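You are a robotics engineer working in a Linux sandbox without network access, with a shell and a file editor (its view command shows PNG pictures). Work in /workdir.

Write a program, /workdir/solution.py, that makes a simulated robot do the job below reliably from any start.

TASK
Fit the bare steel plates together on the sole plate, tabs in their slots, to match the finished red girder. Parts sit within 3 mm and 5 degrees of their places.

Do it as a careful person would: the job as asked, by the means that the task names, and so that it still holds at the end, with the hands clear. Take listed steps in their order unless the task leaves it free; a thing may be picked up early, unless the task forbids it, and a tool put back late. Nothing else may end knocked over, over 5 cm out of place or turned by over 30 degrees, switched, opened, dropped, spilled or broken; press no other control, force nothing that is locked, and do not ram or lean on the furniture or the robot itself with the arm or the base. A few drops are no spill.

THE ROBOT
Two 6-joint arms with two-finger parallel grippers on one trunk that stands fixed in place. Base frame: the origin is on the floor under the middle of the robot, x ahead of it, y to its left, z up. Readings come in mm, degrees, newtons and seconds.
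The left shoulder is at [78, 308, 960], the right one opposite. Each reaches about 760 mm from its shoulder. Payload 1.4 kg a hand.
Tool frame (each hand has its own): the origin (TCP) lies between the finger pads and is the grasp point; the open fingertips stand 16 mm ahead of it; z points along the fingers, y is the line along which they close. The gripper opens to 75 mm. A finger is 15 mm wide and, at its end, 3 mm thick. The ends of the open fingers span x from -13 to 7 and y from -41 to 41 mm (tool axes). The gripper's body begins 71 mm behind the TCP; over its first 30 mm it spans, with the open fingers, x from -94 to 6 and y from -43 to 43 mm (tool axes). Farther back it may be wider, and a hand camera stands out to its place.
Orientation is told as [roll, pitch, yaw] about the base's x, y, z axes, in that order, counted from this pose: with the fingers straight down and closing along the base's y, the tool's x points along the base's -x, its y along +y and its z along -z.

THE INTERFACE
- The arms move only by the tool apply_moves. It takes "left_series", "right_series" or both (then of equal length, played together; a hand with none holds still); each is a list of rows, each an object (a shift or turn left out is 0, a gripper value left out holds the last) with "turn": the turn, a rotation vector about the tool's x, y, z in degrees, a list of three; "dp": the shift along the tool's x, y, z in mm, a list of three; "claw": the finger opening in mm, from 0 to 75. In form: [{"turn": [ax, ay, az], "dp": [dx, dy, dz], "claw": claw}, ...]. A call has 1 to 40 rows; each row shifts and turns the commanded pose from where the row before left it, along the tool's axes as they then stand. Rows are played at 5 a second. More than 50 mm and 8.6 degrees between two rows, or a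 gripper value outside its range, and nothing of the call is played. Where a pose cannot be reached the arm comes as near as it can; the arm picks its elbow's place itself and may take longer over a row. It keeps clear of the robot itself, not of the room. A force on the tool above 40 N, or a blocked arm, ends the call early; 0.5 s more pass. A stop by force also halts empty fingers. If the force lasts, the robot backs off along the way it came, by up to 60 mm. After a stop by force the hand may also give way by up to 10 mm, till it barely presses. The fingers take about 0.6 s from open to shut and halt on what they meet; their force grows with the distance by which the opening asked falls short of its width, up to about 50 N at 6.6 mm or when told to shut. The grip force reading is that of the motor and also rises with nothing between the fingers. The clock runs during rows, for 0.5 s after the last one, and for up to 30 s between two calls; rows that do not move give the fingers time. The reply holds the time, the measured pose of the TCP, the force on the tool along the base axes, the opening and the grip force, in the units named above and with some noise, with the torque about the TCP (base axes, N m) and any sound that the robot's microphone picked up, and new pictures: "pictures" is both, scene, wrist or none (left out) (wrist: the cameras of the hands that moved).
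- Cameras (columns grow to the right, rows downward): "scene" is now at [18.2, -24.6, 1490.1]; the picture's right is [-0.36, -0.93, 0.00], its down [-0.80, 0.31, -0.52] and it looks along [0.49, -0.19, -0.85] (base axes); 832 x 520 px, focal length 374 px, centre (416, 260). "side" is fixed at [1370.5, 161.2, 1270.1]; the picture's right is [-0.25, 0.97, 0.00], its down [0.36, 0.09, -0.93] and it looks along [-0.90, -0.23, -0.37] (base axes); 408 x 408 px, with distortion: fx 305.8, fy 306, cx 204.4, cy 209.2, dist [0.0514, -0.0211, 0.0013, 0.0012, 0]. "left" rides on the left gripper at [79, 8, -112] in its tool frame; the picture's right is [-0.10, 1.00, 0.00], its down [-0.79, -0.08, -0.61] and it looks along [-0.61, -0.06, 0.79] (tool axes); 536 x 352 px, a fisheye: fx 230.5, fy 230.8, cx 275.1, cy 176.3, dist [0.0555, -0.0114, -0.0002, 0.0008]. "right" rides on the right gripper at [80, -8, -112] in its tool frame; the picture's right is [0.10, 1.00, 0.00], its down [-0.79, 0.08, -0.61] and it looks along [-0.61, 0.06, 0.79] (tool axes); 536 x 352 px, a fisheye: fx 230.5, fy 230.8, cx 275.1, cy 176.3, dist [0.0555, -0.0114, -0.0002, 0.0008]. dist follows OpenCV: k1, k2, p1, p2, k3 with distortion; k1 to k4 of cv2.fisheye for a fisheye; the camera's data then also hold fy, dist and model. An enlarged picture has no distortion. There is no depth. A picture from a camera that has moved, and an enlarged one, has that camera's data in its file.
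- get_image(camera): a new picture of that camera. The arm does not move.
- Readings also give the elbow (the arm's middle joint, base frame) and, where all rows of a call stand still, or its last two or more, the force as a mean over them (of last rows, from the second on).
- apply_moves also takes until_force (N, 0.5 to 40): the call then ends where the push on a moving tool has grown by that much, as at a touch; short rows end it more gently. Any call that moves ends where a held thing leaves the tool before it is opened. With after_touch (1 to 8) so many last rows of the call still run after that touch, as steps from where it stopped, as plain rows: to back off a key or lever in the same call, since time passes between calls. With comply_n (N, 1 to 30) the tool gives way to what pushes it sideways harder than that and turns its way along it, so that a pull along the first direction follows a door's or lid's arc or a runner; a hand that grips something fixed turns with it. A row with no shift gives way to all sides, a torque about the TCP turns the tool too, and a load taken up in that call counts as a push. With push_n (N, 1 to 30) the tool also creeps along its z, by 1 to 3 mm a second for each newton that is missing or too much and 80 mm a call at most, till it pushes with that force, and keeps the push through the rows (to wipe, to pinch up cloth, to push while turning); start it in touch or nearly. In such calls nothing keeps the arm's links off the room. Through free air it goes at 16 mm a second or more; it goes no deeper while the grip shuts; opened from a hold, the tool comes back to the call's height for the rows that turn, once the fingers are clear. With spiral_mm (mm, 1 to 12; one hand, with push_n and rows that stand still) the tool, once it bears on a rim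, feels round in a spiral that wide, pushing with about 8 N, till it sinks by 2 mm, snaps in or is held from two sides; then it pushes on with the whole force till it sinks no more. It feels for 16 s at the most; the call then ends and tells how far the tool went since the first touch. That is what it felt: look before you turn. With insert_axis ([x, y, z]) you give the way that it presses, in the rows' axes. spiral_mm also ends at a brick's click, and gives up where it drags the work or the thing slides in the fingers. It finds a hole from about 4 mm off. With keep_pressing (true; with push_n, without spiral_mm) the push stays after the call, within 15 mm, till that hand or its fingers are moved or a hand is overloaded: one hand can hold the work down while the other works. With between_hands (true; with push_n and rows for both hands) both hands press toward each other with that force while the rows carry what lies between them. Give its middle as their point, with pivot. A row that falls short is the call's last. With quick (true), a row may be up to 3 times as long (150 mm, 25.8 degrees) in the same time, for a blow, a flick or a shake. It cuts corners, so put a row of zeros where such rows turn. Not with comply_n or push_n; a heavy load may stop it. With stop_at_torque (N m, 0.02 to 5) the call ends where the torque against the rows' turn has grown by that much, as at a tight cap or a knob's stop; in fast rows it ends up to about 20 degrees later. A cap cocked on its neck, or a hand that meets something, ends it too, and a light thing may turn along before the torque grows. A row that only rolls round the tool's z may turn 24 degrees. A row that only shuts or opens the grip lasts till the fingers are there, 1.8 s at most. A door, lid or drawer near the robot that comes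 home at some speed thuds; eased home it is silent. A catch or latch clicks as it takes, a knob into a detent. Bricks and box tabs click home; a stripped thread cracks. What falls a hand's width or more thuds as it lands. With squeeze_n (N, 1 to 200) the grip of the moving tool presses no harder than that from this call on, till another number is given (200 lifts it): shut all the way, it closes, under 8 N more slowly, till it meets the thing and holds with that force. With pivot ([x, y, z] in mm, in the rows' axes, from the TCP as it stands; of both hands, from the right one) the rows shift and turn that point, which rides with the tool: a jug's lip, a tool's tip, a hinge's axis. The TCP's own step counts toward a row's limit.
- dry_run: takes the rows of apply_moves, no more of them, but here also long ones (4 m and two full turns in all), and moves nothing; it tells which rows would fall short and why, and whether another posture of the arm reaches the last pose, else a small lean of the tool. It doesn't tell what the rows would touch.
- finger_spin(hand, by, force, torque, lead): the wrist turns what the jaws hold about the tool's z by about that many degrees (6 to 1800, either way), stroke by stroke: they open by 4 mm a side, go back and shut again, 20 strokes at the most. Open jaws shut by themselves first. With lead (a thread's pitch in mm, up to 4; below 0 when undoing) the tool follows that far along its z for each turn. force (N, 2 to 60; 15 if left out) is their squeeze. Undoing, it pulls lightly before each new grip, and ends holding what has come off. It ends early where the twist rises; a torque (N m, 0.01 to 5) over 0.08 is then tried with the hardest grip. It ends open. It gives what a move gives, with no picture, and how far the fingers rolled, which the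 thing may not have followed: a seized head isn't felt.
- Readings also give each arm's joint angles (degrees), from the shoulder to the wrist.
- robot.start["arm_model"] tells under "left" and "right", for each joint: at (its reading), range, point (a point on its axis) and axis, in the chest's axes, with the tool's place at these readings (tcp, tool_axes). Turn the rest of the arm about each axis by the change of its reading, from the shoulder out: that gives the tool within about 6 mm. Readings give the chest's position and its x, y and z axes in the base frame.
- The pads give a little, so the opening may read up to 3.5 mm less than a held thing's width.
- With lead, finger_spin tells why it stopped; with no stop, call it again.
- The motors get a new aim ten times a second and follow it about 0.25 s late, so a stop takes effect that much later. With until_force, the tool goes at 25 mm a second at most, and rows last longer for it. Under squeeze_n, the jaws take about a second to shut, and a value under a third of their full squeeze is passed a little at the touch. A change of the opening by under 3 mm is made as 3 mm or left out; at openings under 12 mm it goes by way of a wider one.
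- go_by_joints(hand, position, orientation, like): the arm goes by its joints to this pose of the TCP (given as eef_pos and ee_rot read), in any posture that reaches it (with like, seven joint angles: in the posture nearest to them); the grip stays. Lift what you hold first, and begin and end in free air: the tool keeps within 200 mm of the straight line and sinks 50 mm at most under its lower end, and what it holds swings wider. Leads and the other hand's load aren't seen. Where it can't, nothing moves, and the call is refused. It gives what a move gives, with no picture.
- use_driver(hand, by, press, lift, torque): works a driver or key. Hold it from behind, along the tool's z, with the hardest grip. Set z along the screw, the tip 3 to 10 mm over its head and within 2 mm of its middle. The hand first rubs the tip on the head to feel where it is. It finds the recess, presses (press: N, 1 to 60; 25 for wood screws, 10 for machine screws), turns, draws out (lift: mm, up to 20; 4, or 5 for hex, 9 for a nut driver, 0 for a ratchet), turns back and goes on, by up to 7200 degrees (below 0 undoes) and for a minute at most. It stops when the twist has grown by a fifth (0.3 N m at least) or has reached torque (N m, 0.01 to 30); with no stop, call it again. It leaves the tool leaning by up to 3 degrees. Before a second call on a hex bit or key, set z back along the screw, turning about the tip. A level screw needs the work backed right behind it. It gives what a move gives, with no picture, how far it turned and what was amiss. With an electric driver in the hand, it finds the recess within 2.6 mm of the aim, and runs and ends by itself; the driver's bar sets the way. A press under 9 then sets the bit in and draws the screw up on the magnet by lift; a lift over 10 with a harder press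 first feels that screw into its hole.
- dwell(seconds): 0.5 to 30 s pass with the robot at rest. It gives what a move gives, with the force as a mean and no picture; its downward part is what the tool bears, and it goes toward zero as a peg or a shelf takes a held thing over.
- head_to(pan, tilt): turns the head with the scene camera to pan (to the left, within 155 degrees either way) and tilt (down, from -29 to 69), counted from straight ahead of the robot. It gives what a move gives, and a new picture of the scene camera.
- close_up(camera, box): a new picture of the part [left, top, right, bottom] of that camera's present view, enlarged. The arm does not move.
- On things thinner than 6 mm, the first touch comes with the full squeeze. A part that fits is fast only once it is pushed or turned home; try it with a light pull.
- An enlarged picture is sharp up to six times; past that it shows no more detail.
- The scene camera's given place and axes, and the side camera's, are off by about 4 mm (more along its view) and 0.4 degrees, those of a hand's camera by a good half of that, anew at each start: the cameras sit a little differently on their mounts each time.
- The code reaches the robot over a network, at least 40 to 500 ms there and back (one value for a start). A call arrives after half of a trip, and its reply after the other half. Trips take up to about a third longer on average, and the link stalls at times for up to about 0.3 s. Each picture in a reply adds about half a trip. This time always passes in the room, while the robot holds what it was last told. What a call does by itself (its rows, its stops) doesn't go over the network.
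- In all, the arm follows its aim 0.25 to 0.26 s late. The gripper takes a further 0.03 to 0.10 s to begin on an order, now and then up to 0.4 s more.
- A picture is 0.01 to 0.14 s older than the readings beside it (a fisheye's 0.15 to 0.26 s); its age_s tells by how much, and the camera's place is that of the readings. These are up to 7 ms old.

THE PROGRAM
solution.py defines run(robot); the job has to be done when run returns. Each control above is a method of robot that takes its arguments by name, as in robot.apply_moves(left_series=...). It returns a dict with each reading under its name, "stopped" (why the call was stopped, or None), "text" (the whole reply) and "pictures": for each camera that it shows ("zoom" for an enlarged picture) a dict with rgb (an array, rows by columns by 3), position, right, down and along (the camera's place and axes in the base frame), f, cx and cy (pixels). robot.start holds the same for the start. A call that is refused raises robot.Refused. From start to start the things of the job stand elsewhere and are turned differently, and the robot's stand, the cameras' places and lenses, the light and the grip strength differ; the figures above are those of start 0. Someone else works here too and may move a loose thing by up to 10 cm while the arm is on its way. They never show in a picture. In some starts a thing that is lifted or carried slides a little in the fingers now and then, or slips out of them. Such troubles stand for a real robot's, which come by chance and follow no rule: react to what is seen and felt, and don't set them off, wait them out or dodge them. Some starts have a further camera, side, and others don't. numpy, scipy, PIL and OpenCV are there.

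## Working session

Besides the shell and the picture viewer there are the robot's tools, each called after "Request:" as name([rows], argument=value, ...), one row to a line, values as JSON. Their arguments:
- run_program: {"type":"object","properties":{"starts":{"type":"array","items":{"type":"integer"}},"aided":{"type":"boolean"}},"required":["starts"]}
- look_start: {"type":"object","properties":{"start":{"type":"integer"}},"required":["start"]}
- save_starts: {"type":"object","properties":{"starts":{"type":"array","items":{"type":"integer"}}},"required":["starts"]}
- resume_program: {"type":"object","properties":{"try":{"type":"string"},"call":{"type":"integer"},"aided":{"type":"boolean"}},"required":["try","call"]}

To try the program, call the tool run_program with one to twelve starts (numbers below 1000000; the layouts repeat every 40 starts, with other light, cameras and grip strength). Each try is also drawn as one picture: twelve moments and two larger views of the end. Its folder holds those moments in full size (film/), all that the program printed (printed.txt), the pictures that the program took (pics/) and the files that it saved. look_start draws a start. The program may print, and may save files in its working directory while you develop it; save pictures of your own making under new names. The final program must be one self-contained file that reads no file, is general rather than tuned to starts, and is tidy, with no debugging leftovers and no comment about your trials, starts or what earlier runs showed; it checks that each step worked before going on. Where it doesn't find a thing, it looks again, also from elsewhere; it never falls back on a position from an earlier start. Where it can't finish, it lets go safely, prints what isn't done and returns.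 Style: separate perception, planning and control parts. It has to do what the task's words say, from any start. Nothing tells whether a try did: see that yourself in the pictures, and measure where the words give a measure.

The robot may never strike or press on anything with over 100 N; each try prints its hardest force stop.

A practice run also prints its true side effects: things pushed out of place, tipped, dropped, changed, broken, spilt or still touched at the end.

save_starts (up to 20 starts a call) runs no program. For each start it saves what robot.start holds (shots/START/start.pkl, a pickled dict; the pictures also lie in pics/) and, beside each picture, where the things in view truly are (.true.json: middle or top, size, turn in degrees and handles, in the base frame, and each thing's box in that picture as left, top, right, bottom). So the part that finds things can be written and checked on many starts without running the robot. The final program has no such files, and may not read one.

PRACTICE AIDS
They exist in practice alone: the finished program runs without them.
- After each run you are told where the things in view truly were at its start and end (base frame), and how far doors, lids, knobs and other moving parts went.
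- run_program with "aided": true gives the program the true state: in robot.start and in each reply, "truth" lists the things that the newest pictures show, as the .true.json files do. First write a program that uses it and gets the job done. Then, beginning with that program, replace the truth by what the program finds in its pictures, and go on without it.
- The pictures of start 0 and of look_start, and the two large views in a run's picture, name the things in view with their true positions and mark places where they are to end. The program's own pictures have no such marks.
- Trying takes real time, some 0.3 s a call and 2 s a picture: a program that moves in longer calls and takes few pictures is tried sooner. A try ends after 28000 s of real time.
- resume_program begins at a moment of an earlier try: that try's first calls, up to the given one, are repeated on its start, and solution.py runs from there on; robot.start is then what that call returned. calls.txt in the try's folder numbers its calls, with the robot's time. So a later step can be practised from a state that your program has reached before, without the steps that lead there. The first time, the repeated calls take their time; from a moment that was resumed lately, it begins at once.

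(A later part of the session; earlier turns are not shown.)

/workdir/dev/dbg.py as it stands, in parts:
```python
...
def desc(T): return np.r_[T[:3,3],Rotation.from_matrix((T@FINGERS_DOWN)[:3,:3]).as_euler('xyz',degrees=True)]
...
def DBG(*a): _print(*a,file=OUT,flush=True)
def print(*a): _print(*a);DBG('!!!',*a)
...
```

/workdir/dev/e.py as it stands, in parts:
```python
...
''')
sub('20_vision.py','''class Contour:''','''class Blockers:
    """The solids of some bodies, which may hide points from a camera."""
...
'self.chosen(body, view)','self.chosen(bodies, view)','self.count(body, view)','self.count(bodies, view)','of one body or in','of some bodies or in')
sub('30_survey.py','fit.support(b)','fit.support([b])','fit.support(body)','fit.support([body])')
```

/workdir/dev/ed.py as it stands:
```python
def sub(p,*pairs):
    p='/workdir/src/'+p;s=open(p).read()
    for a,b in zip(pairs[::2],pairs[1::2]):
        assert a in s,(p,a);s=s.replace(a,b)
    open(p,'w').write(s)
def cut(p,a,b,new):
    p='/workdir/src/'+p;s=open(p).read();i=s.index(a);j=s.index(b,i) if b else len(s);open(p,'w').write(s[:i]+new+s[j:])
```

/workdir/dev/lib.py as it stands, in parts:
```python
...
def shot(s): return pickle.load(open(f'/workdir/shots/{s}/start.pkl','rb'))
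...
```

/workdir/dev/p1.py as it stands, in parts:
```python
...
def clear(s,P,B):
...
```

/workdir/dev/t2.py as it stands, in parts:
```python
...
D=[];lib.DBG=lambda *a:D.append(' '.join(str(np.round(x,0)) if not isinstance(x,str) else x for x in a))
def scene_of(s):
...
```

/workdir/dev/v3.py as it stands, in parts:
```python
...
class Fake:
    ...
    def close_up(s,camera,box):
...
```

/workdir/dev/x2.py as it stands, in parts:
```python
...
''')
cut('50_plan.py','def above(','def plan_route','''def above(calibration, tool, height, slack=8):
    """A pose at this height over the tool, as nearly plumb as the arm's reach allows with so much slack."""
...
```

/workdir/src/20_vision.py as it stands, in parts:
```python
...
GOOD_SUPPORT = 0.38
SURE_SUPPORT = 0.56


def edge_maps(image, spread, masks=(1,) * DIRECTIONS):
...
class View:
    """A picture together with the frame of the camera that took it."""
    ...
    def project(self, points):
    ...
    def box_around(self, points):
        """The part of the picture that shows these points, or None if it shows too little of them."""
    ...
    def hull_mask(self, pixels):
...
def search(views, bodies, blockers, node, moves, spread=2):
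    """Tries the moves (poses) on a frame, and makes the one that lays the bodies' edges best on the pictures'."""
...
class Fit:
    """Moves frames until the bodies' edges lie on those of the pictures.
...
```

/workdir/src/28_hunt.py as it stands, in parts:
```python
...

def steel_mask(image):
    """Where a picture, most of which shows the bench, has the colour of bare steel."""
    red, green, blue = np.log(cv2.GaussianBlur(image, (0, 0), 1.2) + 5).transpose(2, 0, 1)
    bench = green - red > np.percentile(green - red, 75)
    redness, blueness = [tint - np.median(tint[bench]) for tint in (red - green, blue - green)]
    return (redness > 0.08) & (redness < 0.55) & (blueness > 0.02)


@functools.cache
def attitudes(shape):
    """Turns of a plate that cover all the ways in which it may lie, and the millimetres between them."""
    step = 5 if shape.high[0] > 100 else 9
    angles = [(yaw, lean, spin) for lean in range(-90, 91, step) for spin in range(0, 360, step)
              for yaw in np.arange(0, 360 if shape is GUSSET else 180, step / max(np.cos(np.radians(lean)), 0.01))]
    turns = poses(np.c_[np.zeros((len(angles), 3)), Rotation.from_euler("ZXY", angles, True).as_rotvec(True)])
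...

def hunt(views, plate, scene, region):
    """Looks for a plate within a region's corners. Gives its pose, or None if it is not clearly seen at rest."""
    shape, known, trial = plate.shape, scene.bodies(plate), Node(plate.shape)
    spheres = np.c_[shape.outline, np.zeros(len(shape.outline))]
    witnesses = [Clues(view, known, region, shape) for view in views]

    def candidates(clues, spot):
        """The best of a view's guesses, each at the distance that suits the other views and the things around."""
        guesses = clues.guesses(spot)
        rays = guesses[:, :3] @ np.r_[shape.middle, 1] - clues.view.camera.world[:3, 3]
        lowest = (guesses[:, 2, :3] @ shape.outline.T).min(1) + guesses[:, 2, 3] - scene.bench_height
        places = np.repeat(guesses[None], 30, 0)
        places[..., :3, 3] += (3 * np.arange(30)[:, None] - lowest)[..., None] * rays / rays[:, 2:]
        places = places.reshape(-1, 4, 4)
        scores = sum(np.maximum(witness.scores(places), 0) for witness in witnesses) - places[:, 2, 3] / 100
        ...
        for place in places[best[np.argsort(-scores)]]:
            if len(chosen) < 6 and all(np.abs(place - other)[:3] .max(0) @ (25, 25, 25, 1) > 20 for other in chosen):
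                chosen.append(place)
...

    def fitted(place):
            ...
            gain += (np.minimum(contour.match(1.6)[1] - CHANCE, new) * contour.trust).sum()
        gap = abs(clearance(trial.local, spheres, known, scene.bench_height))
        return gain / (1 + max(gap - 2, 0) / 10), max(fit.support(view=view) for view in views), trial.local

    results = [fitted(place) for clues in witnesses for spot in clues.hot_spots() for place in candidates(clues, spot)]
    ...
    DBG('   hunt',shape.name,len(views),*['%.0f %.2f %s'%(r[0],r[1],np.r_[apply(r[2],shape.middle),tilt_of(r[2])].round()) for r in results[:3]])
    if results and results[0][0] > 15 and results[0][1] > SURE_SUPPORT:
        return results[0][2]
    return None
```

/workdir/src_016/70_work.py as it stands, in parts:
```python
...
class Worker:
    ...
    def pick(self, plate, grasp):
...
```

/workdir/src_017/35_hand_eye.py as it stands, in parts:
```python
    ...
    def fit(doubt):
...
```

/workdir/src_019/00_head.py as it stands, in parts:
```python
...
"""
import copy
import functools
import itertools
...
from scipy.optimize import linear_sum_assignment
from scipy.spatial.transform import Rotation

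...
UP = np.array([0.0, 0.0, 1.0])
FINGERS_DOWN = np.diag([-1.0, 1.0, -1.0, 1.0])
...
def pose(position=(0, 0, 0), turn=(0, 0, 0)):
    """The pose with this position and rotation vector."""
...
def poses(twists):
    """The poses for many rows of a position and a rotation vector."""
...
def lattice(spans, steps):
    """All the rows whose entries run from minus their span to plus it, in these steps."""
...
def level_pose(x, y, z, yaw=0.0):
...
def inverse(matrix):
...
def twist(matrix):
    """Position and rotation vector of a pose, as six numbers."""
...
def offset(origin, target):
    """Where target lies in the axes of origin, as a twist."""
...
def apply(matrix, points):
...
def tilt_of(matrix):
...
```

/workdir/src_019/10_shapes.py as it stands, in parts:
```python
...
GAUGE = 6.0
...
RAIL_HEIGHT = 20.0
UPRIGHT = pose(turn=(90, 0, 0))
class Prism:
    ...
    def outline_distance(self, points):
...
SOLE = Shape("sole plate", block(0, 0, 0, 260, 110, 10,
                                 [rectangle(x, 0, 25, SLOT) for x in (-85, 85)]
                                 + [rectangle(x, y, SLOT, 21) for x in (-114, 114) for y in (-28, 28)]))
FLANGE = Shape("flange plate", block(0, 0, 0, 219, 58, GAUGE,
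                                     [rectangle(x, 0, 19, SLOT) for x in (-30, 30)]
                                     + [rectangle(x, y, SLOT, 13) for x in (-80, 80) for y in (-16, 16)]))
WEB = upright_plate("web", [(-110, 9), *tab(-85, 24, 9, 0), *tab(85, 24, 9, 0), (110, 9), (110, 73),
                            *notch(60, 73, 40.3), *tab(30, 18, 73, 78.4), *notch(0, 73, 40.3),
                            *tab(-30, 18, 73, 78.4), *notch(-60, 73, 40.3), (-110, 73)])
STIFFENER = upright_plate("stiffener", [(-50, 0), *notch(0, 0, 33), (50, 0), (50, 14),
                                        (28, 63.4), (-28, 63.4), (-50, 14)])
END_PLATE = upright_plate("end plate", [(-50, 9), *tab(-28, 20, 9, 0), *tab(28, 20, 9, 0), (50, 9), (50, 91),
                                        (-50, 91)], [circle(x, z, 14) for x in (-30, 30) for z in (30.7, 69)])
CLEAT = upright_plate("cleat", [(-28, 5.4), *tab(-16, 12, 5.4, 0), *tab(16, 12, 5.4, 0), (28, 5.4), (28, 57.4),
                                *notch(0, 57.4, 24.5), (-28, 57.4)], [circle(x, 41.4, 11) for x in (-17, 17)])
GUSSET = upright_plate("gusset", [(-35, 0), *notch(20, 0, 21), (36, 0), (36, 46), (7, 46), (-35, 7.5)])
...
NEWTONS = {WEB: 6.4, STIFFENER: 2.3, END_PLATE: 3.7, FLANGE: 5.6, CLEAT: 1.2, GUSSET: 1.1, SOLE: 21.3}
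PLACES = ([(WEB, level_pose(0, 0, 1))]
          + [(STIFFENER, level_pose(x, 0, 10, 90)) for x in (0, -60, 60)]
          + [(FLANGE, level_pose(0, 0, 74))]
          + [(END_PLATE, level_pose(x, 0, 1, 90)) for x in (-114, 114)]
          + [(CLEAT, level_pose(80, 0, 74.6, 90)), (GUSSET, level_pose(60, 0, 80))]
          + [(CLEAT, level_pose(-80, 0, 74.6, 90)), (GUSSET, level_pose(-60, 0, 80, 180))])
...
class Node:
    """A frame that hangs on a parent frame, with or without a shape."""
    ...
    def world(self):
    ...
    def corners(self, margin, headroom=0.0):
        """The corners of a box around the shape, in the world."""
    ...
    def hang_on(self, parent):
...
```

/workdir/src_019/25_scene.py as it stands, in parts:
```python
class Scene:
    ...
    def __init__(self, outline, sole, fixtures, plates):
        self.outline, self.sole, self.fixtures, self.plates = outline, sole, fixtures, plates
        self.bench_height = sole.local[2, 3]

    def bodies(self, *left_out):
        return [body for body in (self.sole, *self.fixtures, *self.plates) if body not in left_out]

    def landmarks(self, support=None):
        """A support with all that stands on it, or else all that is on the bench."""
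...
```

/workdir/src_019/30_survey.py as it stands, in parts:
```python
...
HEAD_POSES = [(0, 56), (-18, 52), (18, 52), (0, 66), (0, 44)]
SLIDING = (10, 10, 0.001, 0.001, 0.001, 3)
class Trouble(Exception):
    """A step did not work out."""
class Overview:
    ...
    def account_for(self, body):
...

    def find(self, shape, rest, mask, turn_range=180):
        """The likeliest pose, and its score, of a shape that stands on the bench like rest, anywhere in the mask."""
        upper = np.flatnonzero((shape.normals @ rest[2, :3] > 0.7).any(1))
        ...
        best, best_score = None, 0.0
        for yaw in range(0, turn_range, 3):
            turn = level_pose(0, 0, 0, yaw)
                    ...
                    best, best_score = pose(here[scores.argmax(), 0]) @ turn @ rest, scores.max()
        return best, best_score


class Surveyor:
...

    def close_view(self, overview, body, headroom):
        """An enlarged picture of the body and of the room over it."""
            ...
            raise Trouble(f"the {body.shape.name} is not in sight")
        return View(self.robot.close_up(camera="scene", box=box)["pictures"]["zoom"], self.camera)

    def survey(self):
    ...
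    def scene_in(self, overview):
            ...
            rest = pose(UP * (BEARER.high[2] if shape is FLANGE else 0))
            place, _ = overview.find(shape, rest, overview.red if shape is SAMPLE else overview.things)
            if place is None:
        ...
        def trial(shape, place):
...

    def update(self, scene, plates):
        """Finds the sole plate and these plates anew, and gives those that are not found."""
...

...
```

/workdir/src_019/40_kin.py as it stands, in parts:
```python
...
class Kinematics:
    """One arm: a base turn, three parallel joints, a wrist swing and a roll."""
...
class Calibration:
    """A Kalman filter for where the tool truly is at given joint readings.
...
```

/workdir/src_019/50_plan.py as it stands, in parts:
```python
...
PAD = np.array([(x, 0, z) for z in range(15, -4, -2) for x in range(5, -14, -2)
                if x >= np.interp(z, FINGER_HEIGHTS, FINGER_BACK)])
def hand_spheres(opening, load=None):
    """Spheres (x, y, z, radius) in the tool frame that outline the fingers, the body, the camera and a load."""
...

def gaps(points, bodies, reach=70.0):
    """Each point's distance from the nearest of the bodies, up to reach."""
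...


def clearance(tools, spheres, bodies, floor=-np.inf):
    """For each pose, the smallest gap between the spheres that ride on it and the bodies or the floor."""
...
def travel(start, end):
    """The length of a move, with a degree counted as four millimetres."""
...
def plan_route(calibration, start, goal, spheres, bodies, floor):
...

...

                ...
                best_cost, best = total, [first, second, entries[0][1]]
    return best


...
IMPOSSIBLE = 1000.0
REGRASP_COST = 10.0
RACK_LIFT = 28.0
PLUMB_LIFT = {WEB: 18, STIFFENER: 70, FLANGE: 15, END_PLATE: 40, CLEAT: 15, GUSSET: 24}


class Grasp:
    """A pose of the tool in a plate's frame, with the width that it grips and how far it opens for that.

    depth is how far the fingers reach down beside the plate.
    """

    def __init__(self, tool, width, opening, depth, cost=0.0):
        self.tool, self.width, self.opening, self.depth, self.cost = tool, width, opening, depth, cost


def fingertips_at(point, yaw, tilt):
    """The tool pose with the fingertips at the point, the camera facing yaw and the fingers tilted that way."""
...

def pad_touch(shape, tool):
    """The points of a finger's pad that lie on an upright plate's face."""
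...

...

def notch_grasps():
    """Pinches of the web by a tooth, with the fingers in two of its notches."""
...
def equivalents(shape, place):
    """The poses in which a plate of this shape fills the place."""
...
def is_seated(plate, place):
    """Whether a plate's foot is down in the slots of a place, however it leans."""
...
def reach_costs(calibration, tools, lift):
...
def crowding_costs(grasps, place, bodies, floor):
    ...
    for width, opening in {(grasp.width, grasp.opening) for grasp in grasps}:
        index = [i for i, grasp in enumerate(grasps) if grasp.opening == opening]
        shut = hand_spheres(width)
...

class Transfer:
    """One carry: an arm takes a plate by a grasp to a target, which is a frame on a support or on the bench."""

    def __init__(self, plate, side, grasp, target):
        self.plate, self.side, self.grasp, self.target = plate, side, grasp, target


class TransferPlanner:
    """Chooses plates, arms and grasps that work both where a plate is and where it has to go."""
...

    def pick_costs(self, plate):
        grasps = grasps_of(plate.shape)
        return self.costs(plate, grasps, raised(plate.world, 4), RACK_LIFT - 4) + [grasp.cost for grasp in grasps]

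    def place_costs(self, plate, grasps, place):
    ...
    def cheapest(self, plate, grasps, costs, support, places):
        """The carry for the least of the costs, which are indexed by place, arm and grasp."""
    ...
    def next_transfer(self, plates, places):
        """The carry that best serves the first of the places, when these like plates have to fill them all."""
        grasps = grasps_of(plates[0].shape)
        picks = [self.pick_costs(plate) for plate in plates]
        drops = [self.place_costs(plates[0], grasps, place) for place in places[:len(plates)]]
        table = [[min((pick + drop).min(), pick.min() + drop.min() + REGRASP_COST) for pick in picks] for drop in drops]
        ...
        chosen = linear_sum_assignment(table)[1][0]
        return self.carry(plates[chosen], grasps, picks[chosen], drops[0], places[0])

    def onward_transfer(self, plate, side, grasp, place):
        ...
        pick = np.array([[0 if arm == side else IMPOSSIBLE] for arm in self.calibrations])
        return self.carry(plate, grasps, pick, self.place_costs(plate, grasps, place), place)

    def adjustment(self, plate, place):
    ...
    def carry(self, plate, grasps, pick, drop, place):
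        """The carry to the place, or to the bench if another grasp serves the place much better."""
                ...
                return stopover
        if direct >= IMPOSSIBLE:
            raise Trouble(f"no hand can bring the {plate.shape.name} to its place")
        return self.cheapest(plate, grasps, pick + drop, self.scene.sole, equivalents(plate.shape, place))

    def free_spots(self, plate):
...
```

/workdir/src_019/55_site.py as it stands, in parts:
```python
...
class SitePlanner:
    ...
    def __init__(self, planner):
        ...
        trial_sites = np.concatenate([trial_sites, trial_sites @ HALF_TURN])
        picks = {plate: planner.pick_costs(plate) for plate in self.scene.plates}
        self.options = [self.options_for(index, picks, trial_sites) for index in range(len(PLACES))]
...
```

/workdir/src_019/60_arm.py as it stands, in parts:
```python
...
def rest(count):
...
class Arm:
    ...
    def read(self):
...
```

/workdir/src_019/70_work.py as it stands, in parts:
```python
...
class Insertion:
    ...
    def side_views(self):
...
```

View /workdir/v/a.png

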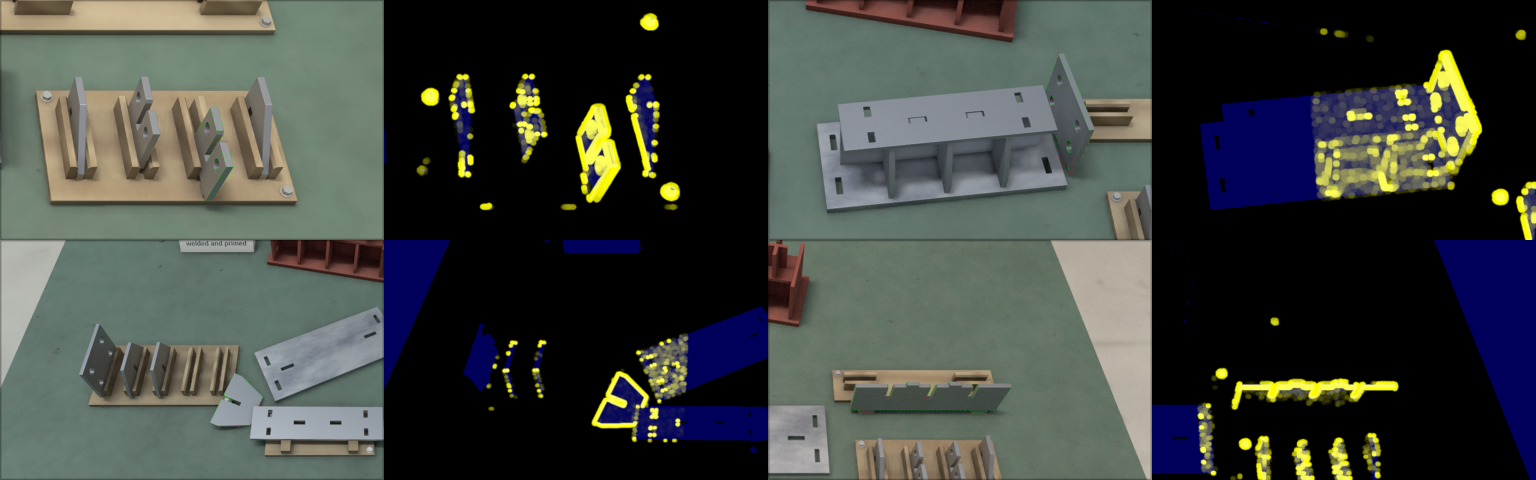

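```bash
cd /workdir/dev && python3 - <<'E'
from ed import *
sub('00_head.py','import copy\n','import contextlib\nimport copy\n','from scipy.spatial.transform','from scipy.spatial import cKDTree\nfrom scipy.spatial.transform')
sub('25_scene.py','''        self.bench_height = sole.local[2, 3]
''','''        self.bench_height = sole.local[2, 3]
        self.lost_at = {}
''')
# ---- hunt
sub('28_hunt.py','''"""Looks for a plate within a region's corners. Gives its pose, or None if it is not clearly seen at rest."""''',
'''"""Looks for a plate within a region's corners, and gives the support and the pose of the best fit."""''',
'''        gap = abs(clearance(trial.local, spheres, known, scene.bench_height))
        return gain / (1 + max(gap - 2, 0) / 10), max(fit.support(view=view) for view in views), trial.local
''','''        gap = clearance(trial.local, spheres, known, scene.bench_height)
        return (gain * fit.support() / (1 + max(gap / 10 - 0.2, -gap / 2 - 0.75, 0)),
                max(fit.support(view=view) for view in views), trial.local)
''','''    if results and results[0][0] > 15 and results[0][1] > SURE_SUPPORT:
        return results[0][2]
    return None
''','''    return results[0][1:] if results and results[0][0] > 10 else (0.0, None)
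''','[:3] .max(0)','[:3].max(0)')
cut('30_survey.py','    def update(self',None,'''    def update(self, scene, plates, side_views):
        """Finds the sole plate and these plates anew, and gives those that are not found.

        side_views gives the other cameras' views of some points.
        """
        missing = [scene.sole, *plates]
        for head_pose in HEAD_POSES[:3]:
            overview = self.overview(head_pose, scene.bench_height)
            Fit([overview.view], scene.fixtures, scene.bodies(), {self.camera: (0.5, 0.5, 0.5, 0.2, 0.2, 0.2)}, (3, 2))
            if scene.sole in missing and self.find_sole(overview, scene):
                missing.remove(scene.sole)
            views = {}
            for plate in [plate for plate in plates if plate in missing]:
                support = plate.parent or plate
                if support not in views:
                    views[support] = self.close_view(overview, support, 120 if support is scene.sole else 50)
                if self.confirm(views[support], plate, scene):
                    missing.remove(plate)
            for plate in [plate for plate in plates if plate in missing]:
                if self.find_plate(overview, plate, scene.without(missing), side_views):
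                    missing.remove(plate)
            if not missing:
                break
        return missing

    @staticmethod
    def fit_near(view, body, scene, doubt):
        group = scene.landmarks(body)
        search([view], group, scene.bodies(), body, poses(lattice((10, 10, 0, 0, 0, 6), 1)))
        return Fit([view], group, scene.bodies(), {body: doubt}, (5, 3, 2)).support()

    def confirm(self, view, plate, scene):
        """Fits a plate near where it is thought to be, and leaves it as it was if it is not there."""
        before = plate.local
        support = self.fit_near(view, plate, scene, (3, 3, 0.5, 2, 1, 3))
        DBG('   confirm',plate.shape.name,offset(before,plate.local),'%.2f'%support)
        if support < (SURE_SUPPORT if travel(before, plate.local) < 3 else CLEAR_SUPPORT):
            plate.local = before
        return plate.local is not before

    def find_sole(self, overview, scene):
        """Looks for the sole plate near where it was, and all over the bench unless it is clearly there."""
        def fitted(place):
            sole.local = min(equivalents(SOLE, place), key=lambda variant: travel(before, variant))
            view = self.close_view(overview, sole, 120)
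            return self.fit_near(view, sole, scene, SLIDING), sole.local, view

        sole, before = scene.sole, scene.sole.local
        trials = [(0.48, before, self.sole_view), fitted(before)]
        if trials[-1][0] < CLEAR_SUPPORT:
            for body in scene.bodies(*scene.landmarks(sole)):
                overview.account_for(body)
            place = overview.find(SOLE, np.eye(4), overview.things)
            trials += [fitted(guess) for guess in (sole.local, place) if guess is not None]
        _, sole.local, self.sole_view = max(trials, key=lambda trial: trial[0])
        DBG('   confirm sole',offset(before,sole.local),*['%.2f'%t[0] for t in trials[1:]])
        return sole.local is not before

    def find_plate(self, overview, plate, scene, side_views):
        """Looks for a plate around where it was lost, and then wherever steel is not accounted for."""
        spots = [scene.lost_at.get(plate, plate.world)[:3, 3], plate.world[:3, 3],
                 *overview.stray_steel(scene.bodies(*scene.fixtures)), scene.sole.world[:3, 3]]
        best, searched = (SURE_SUPPORT, None), []
        for x, y, _ in spots:
            region = lattice((150, 150, 50), (150, 150, 50)) + (x, y, scene.bench_height + 50)
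            box = overview.view.box_around(region)
            if box and best[0] < CLEAR_SUPPORT and all(np.hypot(x - a, y - b) > 70 for a, b in searched):
                searched.append((x, y))
                views = [self.enlarged(box), *side_views(region)]
                best = max(best, hunt(views, plate.shape, scene, region), key=lambda result: result[0])
        if best[1] is not None:
            scene.put(plate, best[1])
        return best[1] is not None


''')
sub('30_survey.py','''        return View(self.robot.close_up(camera="scene", box=box)["pictures"]["zoom"], self.camera)
''','''        return self.enlarged(box)
''','''    def close_view(self''','''    def enlarged(self, box):
        return View(self.robot.close_up(camera="scene", box=box)["pictures"]["zoom"], self.camera)

    def close_view(self''','''    def find(self, shape, rest, mask, turn_range=180):
        """The likeliest pose, and its score, of a shape that stands on the bench like rest, anywhere in the mask."""''',
'''    def stray_steel(self, steel_bodies):
        """The few spots on the bench where most steel shows that belongs to none of these bodies."""
        mask = ndimage.binary_opening(self.inside & steel_mask(self.view.image, self.bench), np.ones((2, 2)))
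        for body in steel_bodies:
            mask &= self.view.hull_mask(self.view.project(body.corners(4))) == 0
        labels = ndimage.label(mask)[0]
        patches = [self.spots(labels == label + 1, 10) for label in np.argsort(-np.bincount(labels.ravel())[1:])[:4]]
        return [patch.mean(0) for patch in patches if len(patch) > 12]

    def find(self, shape, rest, mask):
        """The likeliest pose of a shape that stands on the bench like rest, anywhere in the mask."""''',
'range(0, turn_range, 3)','range(0, 180, 3)','return best, best_score','return best','place, _ = overview.find','place = overview.find')
sub('28_hunt.py','''def steel_mask(image):
    """Where a picture, most of which shows the bench, has the colour of bare steel."""''','''def steel_mask(image, bench=None):
    """Where a picture has the colour of bare steel, judged against the bench (by default its greenest part)."""''',
'''    bench = green - red > np.percentile(green - red, 75)
''','''    bench = green - red > np.percentile(green - red, 75) if bench is None else bench
''','def hunt(views, plate, scene, region)','def hunt(views, shape, scene, region)','shape, known, trial = plate.shape, scene.bodies(plate), Node(plate.shape)','known, trial = scene.bodies(), Node(shape)')
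sub('20_vision.py','SURE_SUPPORT = 0.56\n','SURE_SUPPORT = 0.56\nCLEAR_SUPPORT = 0.66\n')
sub('25_scene.py','''    def landmarks(''','''    def without(self, plates):
        twin = copy.copy(self)
        twin.plates = [plate for plate in self.plates if plate not in plates]
        return twin

    def put(self, plate, place):
        """Notes where a plate was found: on the sole plate if it sits in one of its places, and else loose."""
        if plate.shape is FLANGE and tilt_of(place) > 90:
            place = place @ pose(UP * GAUGE, (180, 0, 0))
        plate.parent, plate.local = self.sole, inverse(self.sole.world) @ place
        if not any(shape is plate.shape and is_seated(plate, seat) for shape, seat in PLACES):
            plate.hang_on(None)

    def landmarks(''')

# ---- planning
sub('50_plan.py','''def gaps(points''','''class HandShape:
    """A hand as an obstacle for the other one."""

    def __init__(self, opening):
        self.spheres = hand_spheres(opening)
        self.tree = cKDTree(self.spheres[:, :3])
        self.low, self.high = self.tree.mins, self.tree.maxes

    def distance(self, points):
        lengths, index = self.tree.query(points, 3)
        return (lengths - self.spheres[index, 3]).min(-1) - 2


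def gaps(points''','''    depth is how far the fingers reach down beside the plate.
    """

    def __init__(self, tool, width, opening, depth, cost=0.0):
        self.tool, self.width, self.opening, self.depth, self.cost = tool, width, opening, depth, cost
''','''    The hand leaves the plate along way, and its fingers are clear of it after depth.
    """

    def __init__(self, tool, width, opening, depth, cost=0.0, way=UP):
        self.tool, self.width, self.opening, self.depth, self.cost, self.way = tool, width, opening, depth, cost, way

    def hover(self, gap):
        return pose(self.way * (self.depth + gap)) @ self.tool
''','REGRASP_COST = 10.0\n','REGRASP_COST = 10.0\nHAND_OVER_COST = 25.0\n')
cut('50_plan.py','def pad_touch','def notch_grasps','''def pinch_cost(shape, tool, levers=(1, 1, 1)):
    """A cost for how little of the pads lies on a plate's faces, and how far from its middle along these axes."""
    touch, plate = apply(tool, PAD), shape.prisms[0]
    touch = touch[plate.outline_distance(apply(inverse(plate.frame), touch)) < 0]
    cover = len(touch) / len(PAD)
    if cover <= 0.35:
        return IMPOSSIBLE
    return 8 * (1 - cover) ** 2 + NEWTONS[shape] * np.linalg.norm((touch.mean(0) - shape.middle) * levers) / 100


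def face_grasps(shape):
    """Pinches of an upright plate by its faces."""
    top, opening = shape.high[2], 18 if shape is GUSSET else 28
    for yaw, tilt, x in itertools.product((0, 180), range(0, 61, 10), range(-41, 42, 2)):
        for depth in {min(reach, top - RAIL_HEIGHT - 1 - tilt / 10) for reach in (24, 40)}:
            tool = fingertips_at((x, 0, top - depth), yaw, tilt)
            cost = pinch_cost(shape, tool, (1, 0, 0)) + ((tilt - 20) / 25) ** 2 + (40 - depth) / 16
            if cost < IMPOSSIBLE:
                yield Grasp(tool, GAUGE, opening, depth, cost)


''')
sub('50_plan.py','''@functools.cache
def grasps_of(shape):
''','''def rim_grasps(shape):
    """Pinches of a plate by its faces, from all around its outline."""
    middle = pose(shape.middle, twist(shape.frames[0])[3:]) @ inverse(UPRIGHT)
    for angle, yaw, x in itertools.product(range(0, 360, 20), (0, 180), range(-36, 37, 8)):
        frame = middle @ pose(turn=(0, angle, 0))
        outline = apply(inverse(frame), shape.outline)
        tool = frame @ fingertips_at((x, 0, outline[np.abs(outline[:, 0] - x) < 28, 2].max() - 26), yaw, 25)
        if (cost := pinch_cost(shape, tool)) < IMPOSSIBLE:
            yield Grasp(tool, GAUGE, 22, 26, cost, frame[:3, 2])


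def flat_grasps(shape):
    """Pinches of a lying plate by two edges, or by two holes if it is too wide for that."""
    tilts = (32, 45) if shape is END_PLATE else (0, 15, 30, 45)
    for (x, z, angle, width, opening), face, yaw, tilt in itertools.product(FLAT_PINCHES[shape], (90, -90), (0, 180), tilts):
        frame = pose((x, 0, z), (0, angle, 0)) @ pose(turn=(face, 0, 0)) @ level_pose(0, 0, -GAUGE / 2, yaw)
        yield Grasp(frame @ fingertips_at((tilt / 8 - 1.5, 0, tilt / 10), 0, tilt), width, opening, GAUGE,
                    2 + abs(x) / 20 + (tilt / 30) ** 2, frame[:3, 2])


@functools.cache
def rescue_grasps(shape):
    """The grasps that pick up a fallen plate, but do not serve to fit it."""
    return [*rim_grasps(shape), *flat_grasps(shape)]


@functools.cache
def grasps_of(shape):
''','''

class Grasp:''','''FLAT_PINCHES = {  # the middle (x, z), the angle of the closing line from z, the width and the opening
    WEB: [(x, 41, 0, 64, 75) for x in (-9, 9)],
    STIFFENER: [(x, 31.7, 0, 63.4, 75) for x in (-20, -14, 14, 20)],
    END_PLATE: [(0, 49.85, angle, 59.5, 67.5) for angle in (-57.4, 57.4)],
    CLEAT: [(0, z, 90, 56, 75) for z in (18, 30)] + [(x, 28.7, 0, 57.4, 75) for x in (-16, 16)],
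    GUSSET: [(x, 23, 0, 46, 64) for x in (11, 29)],
    FLANGE: []}


class Grasp:''','''    """One carry: an arm takes a plate by a grasp to a target, which is a frame on a support or on the bench."""

    def __init__(self, plate, side, grasp, target):
        self.plate, self.side, self.grasp, self.target = plate, side, grasp, target
''','''    """One carry: an arm takes a plate by a grasp to a target.

    That is a frame on a support or on the bench, or in the air if the other hand takes over by a regrasp.
    """

    def __init__(self, plate, side, grasp, target, regrasp=None):
        self.plate, self.side, self.grasp, self.target, self.regrasp = plate, side, grasp, target, regrasp
''','''    def pick_costs(self, plate):
        grasps = grasps_of(plate.shape)
''','''    def pick_costs(self, plate, grasps):
''','''        grasps = grasps_of(plates[0].shape)
        picks = [self.pick_costs(plate) for plate in plates]
''','''        plates = [plate for plate in plates if plate.parent is None] or plates
        grasps = grasps_of(plates[0].shape)
        picks = [self.pick_costs(plate, grasps) for plate in plates]
''','''        return self.carry(plates[chosen], grasps, picks[chosen], drops[0], places[0])
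''','''        plate, rescue = plates[chosen], None
        if picks[chosen].min() > HAND_OVER_COST and plate.parent is None:
            others = rescue_grasps(plate.shape)
            rescue = self.hand_over(plate, others, self.pick_costs(plate, others), places[0])
        return rescue or self.carry(plate, grasps, picks[chosen], drops[0], places[0])
''','''        return self.carry(plate, grasps, pick, self.place_costs(plate, grasps, place), place)
''','''        rescue = self.hand_over(plate, grasps, pick, place) if grasp in rescue_grasps(plate.shape) else None
        return rescue or self.carry(plate, grasps, pick, self.place_costs(plate, grasps, place), place)
''','''        if direct >= IMPOSSIBLE:
            raise Trouble(f"no hand can bring the {plate.shape.name} to its place")
        return self.cheapest(plate, grasps, pick + drop, self.scene.sole, equivalents(plate.shape, place))
''','''        if direct < IMPOSSIBLE:
            return self.cheapest(plate, grasps, pick + drop, self.scene.sole, equivalents(plate.shape, place))
        rescue = self.hand_over(plate, grasps, pick, place)
        if rescue is None:
            raise Trouble(f"no hand can bring the {plate.shape.name} to its place")
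        return rescue
''','index = [i for i, grasp in enumerate(grasps) if grasp.opening == opening]','index = [i for i, grasp in enumerate(grasps) if (grasp.width, grasp.opening) == (width, opening)]')
s=open('/workdir/src/50_plan.py').read().rstrip('\n')+'''

    def meeting_costs(self, side, tools):
        """Costs for poses in which a hand meets the other one: it has to come from above and from its own side."""
        calibration = self.calibrations[side]
        inward = -tools[:, 1, 2] * np.sign(calibration.kinematics.base[1])
        return (2 * reach_costs(calibration, tools, 30) + 4 * (1 + tools[:, 2, 2]) ** 2
                + 30 * np.maximum(0.35 - inward, 0) ** 2)

    def hand_over(self, plate, grasps, pick, place):
        """A carry to where the other hand can take the plate by a grasp that suits its place, or None."""
        scene, regrasps = self.scene, grasps_of(plate.shape)
        drop = self.place_costs(plate, regrasps, place).min(0)
        onward = np.minimum(drop, drop.min() + REGRASP_COST) + [grasp.cost for grasp in regrasps]
        turns = Rotation.from_euler("zxy", lattice((180, 75, 45), (20, 15, 15)) - (0, 0, 30), True).as_rotvec(True)
        spots = lattice((70, 90, 40), (70, 90, 40)) + (400, 0, scene.bench_height + 160)
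        meetings = poses(np.array([np.r_[spot, turn] for spot in spots for turn in turns])) @ FINGERS_DOWN
        best, best_cost = None, IMPOSSIBLE
        for (giver, taker), picks, onwards in zip(itertools.permutations(self.calibrations), pick, onward[::-1]):
            giving = self.meeting_costs(giver, meetings) + (meetings[:, 2, 3] - scene.bench_height) / 100
            tools, giving = meetings[giving < giving.min() + 5], giving[giving < giving.min() + 5]
            for i in np.argsort(picks)[:8]:
                if picks[i] + onwards.min() + giving.min() >= best_cost:
                    break
                for j in itertools.islice((j for j in np.argsort(onwards) if go_together(grasps[i], regrasps[j])), 0, 36, 3):
                    places = tools @ inverse(grasps[i].tool)
                    costs = picks[i] + onwards[j] + giving + self.meeting_costs(taker, places @ regrasps[j].tool)
                    index = np.argsort(costs)[:40]
                    for grasp in (grasps[i], regrasps[j]):
                        spheres = hand_spheres(grasp.opening, Node(plate.shape, inverse(grasp.tool)))[::-2]
                        index = index[costs[index] < best_cost]
                        index = index[clearance(places[index] @ grasp.tool, spheres, scene.bodies(plate), scene.bench_height) > 35]
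                    if len(index):
                        best_cost = costs[index[0]]
                        best = Transfer(plate, giver, grasps[i], Node(local=places[index[0]]), regrasps[j])
        DBG('   hand-over cost',best_cost,pick.min(1))
        return best


'''
s=s.replace('''class Transfer:''','''def go_together(grasp, regrasp):
    """Whether a hand can come to a regrasp while the other one holds the plate by a grasp."""
    tools = [regrasp.tool, regrasp.hover(-regrasp.depth / 2), regrasp.hover(0)]
    hands = [Node(hand_shape(opening), grasp.tool) for opening in (grasp.width, grasp.opening)]
    return all(clearance(tool, hand_shape(regrasp.opening).spheres, hands) > 6 for tool in tools)


class Transfer:''').replace('''def gaps(points''','''@functools.cache
def hand_shape(opening):
    return HandShape(opening)


def gaps(points''')
open('/workdir/src/50_plan.py','w').write(s)
sub('55_site.py','planner.pick_costs(plate)','planner.pick_costs(plate, grasps_of(plate.shape))')
E
cat > t5.py <<'E'
from t2 import *
s=int(sys.argv[1]);rng=np.random.default_rng(1)
for shape in (STIFFENER,WEB,END_PLATE,CLEAT,GUSSET):
  for k in range(3):
    sc=scene_of(s);st=shot(s);pl=TransferPlanner(sc,{h:Calibration(Kinematics(st,h)) for h in ('left','right')})
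    i=[a for a,b in PLACES].index(shape);used=[]
    for a,b in PLACES[:i]:
        p=[p for p in sc.plates if p.shape is a and p not in used][0];p.parent,p.local=sc.sole,b;used.append(p)
    p=[p for p in sc.plates if p.shape is shape][0];p.parent=None
    while 1:
        p.local=level_pose(rng.uniform(300,550),rng.uniform(-350,350),743,rng.uniform(-40,40)+90*(shape is WEB))@pose(turn=(rng.choice([-90,90]),0,0))@pose(-shape.middle)
        if gaps(apply(p.local,shape.outline),sc.bodies(p)).min()>12: break
    t=time.time();D.clear()
    try:
        T=pl.next_transfer([p],[PLACES[i][1]])
        print(shape.name,apply(p.local,shape.middle)[:2].round(),'%.0fs'%(time.time()-t),D,T.side,desc(T.target.local@T.grasp.tool).round(),desc(T.target.local@T.regrasp.tool)[3:].round(),desc(T.regrasp.tool).round())
    except Trouble as e: print(shape.name,twist(p.local).round(),D,e)
E
python3 t5.py 1 | sed -E 's/ +/ /g; s/\. / /g'
```

```text
MB 125
stiffener [546 202 743 -88 -24 24.] [' hand-over cost 1000.0 [ 4 1001.]', ' hand-over cost 1000.0 [1005 2392.]'] no hand can bring the stiffener to its place
stiffener [530 64 743 -88 -19 19.] [' hand-over cost 1000.0 [ 4 1000.]', ' hand-over cost 1000.0 [1007 1002.]'] no hand can bring the stiffener to its place
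stiffener [529 164 743 90 0 0.] [' hand-over cost 1000.0 [ 4 1000.]', ' hand-over cost 1000.0 [1003 1000.]'] no hand can bring the stiffener to its place
web [506 77 743 61 81 81.] [' hand-over cost 1000.0 [ 4 1001.]', ' hand-over cost 1000.0 [3670 4693.]'] no hand can bring the web to its place
web [576 109 743 -66 -74 74.] [' hand-over cost 1000.0 [ 4 1002.]', ' hand-over cost 1000.0 [2041 1001.]'] no hand can bring the web to its place
web [504 173 743 61 81 81.] [' hand-over cost 1000.0 [ 4 1001.]', ' hand-over cost 1000.0 [3670 5098.]'] no hand can bring the web to its place
end plate [569 381 743 87 -29 -29.] [' hand-over cost 1000.0 [ 4 2225.]', ' hand-over cost 1000.0 [1005 2292.]'] no hand can bring the end plate to its place
end plate [525 203 743 88 21 21.] [' hand-over cost 1000.0 [ 4 1001.]', ' hand-over cost 1000.0 [2035 1001.]'] no hand can bring the end plate to its place
end plate [525 350 743 90 6 6.] [' hand-over cost 1000.0 [ 4 1002.]', ' hand-over cost 1000.0 [1003 1004.]'] no hand can bring the end plate to its place
cleat [532 -25 743 86 -31 -31.] [' hand-over cost 1000.0 [1000 4.]', ' hand-over cost 1000.0 [1001 2046.]'] no hand can bring the cleat to its place
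cleat [558 11 743 89 -13 -13.] [' hand-over cost 1000.0 [1000 4.]', ' hand-over cost 1000.0 [1003 1001.]'] no hand can bring the cleat to its place
cleat [505 259 743 87 27 27.] [' hand-over cost 1000.0 [ 3 1000.]', ' hand-over cost 1000.0 [3606 1004.]'] no hand can bring the cleat to its place
gusset [516 235 743 -90 2 -2.] [' hand-over cost 1000.0 [ 4 1000.]', ' hand-over cost 1000.0 [1003 5379.]'] no hand can bring the gusset to its place
gusset [554 128 743 -88 -23 23.] [' hand-over cost 1000.0 [ 5 1000.]', ' hand-over cost 1000.0 [1006 2149.]'] no hand can bring the gusset to its place
gusset [557 255 743 86 -31 -31.] [' hand-over cost 1000.0 [ 4 1000.]', ' hand-over cost 1000.0 [1003 1001.]'] no hand can bring the gusset to its place
```

```bash
cd /workdir/dev && cat > t6.py <<'E'
from t2 import *
for shape in (STIFFENER,WEB,END_PLATE,CLEAT,GUSSET):
    G=list(flat_grasps(shape));R=grasps_of(shape)
    for g in G[:1]+G[5:6]:
        t=time.time();hands=[Node(hand_shape(o),g.tool) for o in (g.width,g.opening)]
        c=np.array([clearance(r.tool,hand_shape(r.opening).spheres,hands) for r in R[::5]])
        print(shape.name,len(G),len(R),np.percentile(c,[50,90,100]),sum(go_together(g,r) for r in R[::5]),'%.1f'%(time.time()-t))
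k=Kinematics(shot(1),'left');print(k.limits.T,k.base,k.wrist)
E
python3 t6.py
```

```text
MB 125
stiffener 64 1083 [-1.28  1.43 14.76] 8 0.4
stiffener 64 1083 [-1.03 13.04 30.  ] 37 0.4
web 32 1188 [-0.91  7.06 26.4 ] 22 0.4
web 32 1188 [-0.87 10.36 30.  ] 33 0.4
end plate 16 1176 [ 2.46 19.8  23.98] 91 0.5
end plate 16 1176 [ 4.04 21.96 26.3 ] 106 0.4
cleat 64 840 [ 6.64 15.31 22.  ] 93 0.4
cleat 64 840 [ 1.39 10.79 17.83] 54 0.4
gusset 32 380 [-1.31 -0.48  2.61] 0 0.1
gusset 32 380 [-1.01 -0.47  3.73] 0 0.1
[[-148.    -88.     21.77  -83.      2.   -118.  ]
 [ 173.    118.    175.     83.    178.    118.  ]] [ 59.9 300.  959.9] [ -43.95    0.04 -166.24]
```

```bash
cd /workdir/dev && python3 - <<'E'
from ed import *
sub('50_plan.py','scene.bench_height) > 35]','scene.bench_height) > 27]')
E
python3 t5.py 1 | sed -E 's/ +/ /g; s/\. / /g'
```

```text
MB 125
stiffener [530 229.] 6s [' hand-over cost 7.0 [ 4 1001.]'] left [ 330 -90 860 45 -14 -152.] [ 49 -17 16.] [ 37 -0 38 0 -30 180.]
stiffener [517 92.] 4s [' hand-over cost 7.0 [ 4 1000.]'] left [ 330 -90 860 45 -14 -152.] [ 49 -17 16.] [ 37 -0 38 0 -30 180.]
stiffener [529 133.] 3s [' hand-over cost 7.0 [ 4 1000.]'] left [470 90 860 -43 14 14.] [ 38 2 -17.] [-33 0 38 0 -30 0.]
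web [544 88.] 7s [' hand-over cost 9.0 [ 4 1001.]'] left [ 330 -90 860 45 -14 -152.] [ 49 -17 16.] [-41 0 52 0 -30 0.]
web [537 104.] 5s [' hand-over cost 8.0 [ 4 1002.]'] left [400 -0 860 -43 14 14.] [ 38 2 -17.] [ 35 -0 52 0 -30 180.]
web [541 184.] 8s [' hand-over cost 9.0 [ 4 1001.]'] left [ 330 -90 860 45 -14 -152.] [ 49 -17 16.] [-41 0 52 0 -30 0.]
end plate [542 345.] 6s [' hand-over cost 12.0 [ 4 2225.]'] left [ 330 -90 860 74 -37 -111.] [ -40 38 -119.] [ 49 -0 61 0 -50 180.]
end plate [545 162.] 4s [' hand-over cost 12.0 [ 4 1001.]'] left [ 330 0 900 46 -28 -105.] [ -62 30 -131.] [-41 0 67 0 0 180.]
end plate [530 305.] 6s [' hand-over cost 12.0 [ 4 1002.]'] left [ 330 -90 860 74 -37 -111.] [ -40 38 -119.] [ 49 -0 61 0 -50 180.]
cleat [514 -47.] 3s [' hand-over cost 6.0 [1000 4.]'] right [330 90 860 1 33 -64.] [-44 -16 39.] [ 16 -0 38 0 -20 180.]
cleat [558 11 743 89 -13 -13.] [' hand-over cost 1000.0 [1000 4.]', ' hand-over cost 1000.0 [1003 1001.]'] no hand can bring the cleat to its place
cleat [522 235.] 6s [' hand-over cost 7.0 [ 3 1000.]'] left [470 0 860 -27 -38 -51.] [45 0 0.] [ 5 0 47 0 -30 0.]
gusset [518 258.] 3s [' hand-over cost 11.0 [ 4 1000.]'] left [330 90 940 12 31 87.] [-49 26 136.] [ -7 0 37 0 -40 0.]
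gusset [543 148.] 1s [' hand-over cost 11.0 [ 5 1000.]'] left [330 90 940 12 31 87.] [-49 26 136.] [ -7 0 37 0 -40 0.]
gusset [543 236.] 2s [' hand-over cost 10.0 [ 4 1000.]'] left [330 -90 860 -24 24 19.] [ 46 13 -24.] [ -7 0 37 0 -40 0.]
```

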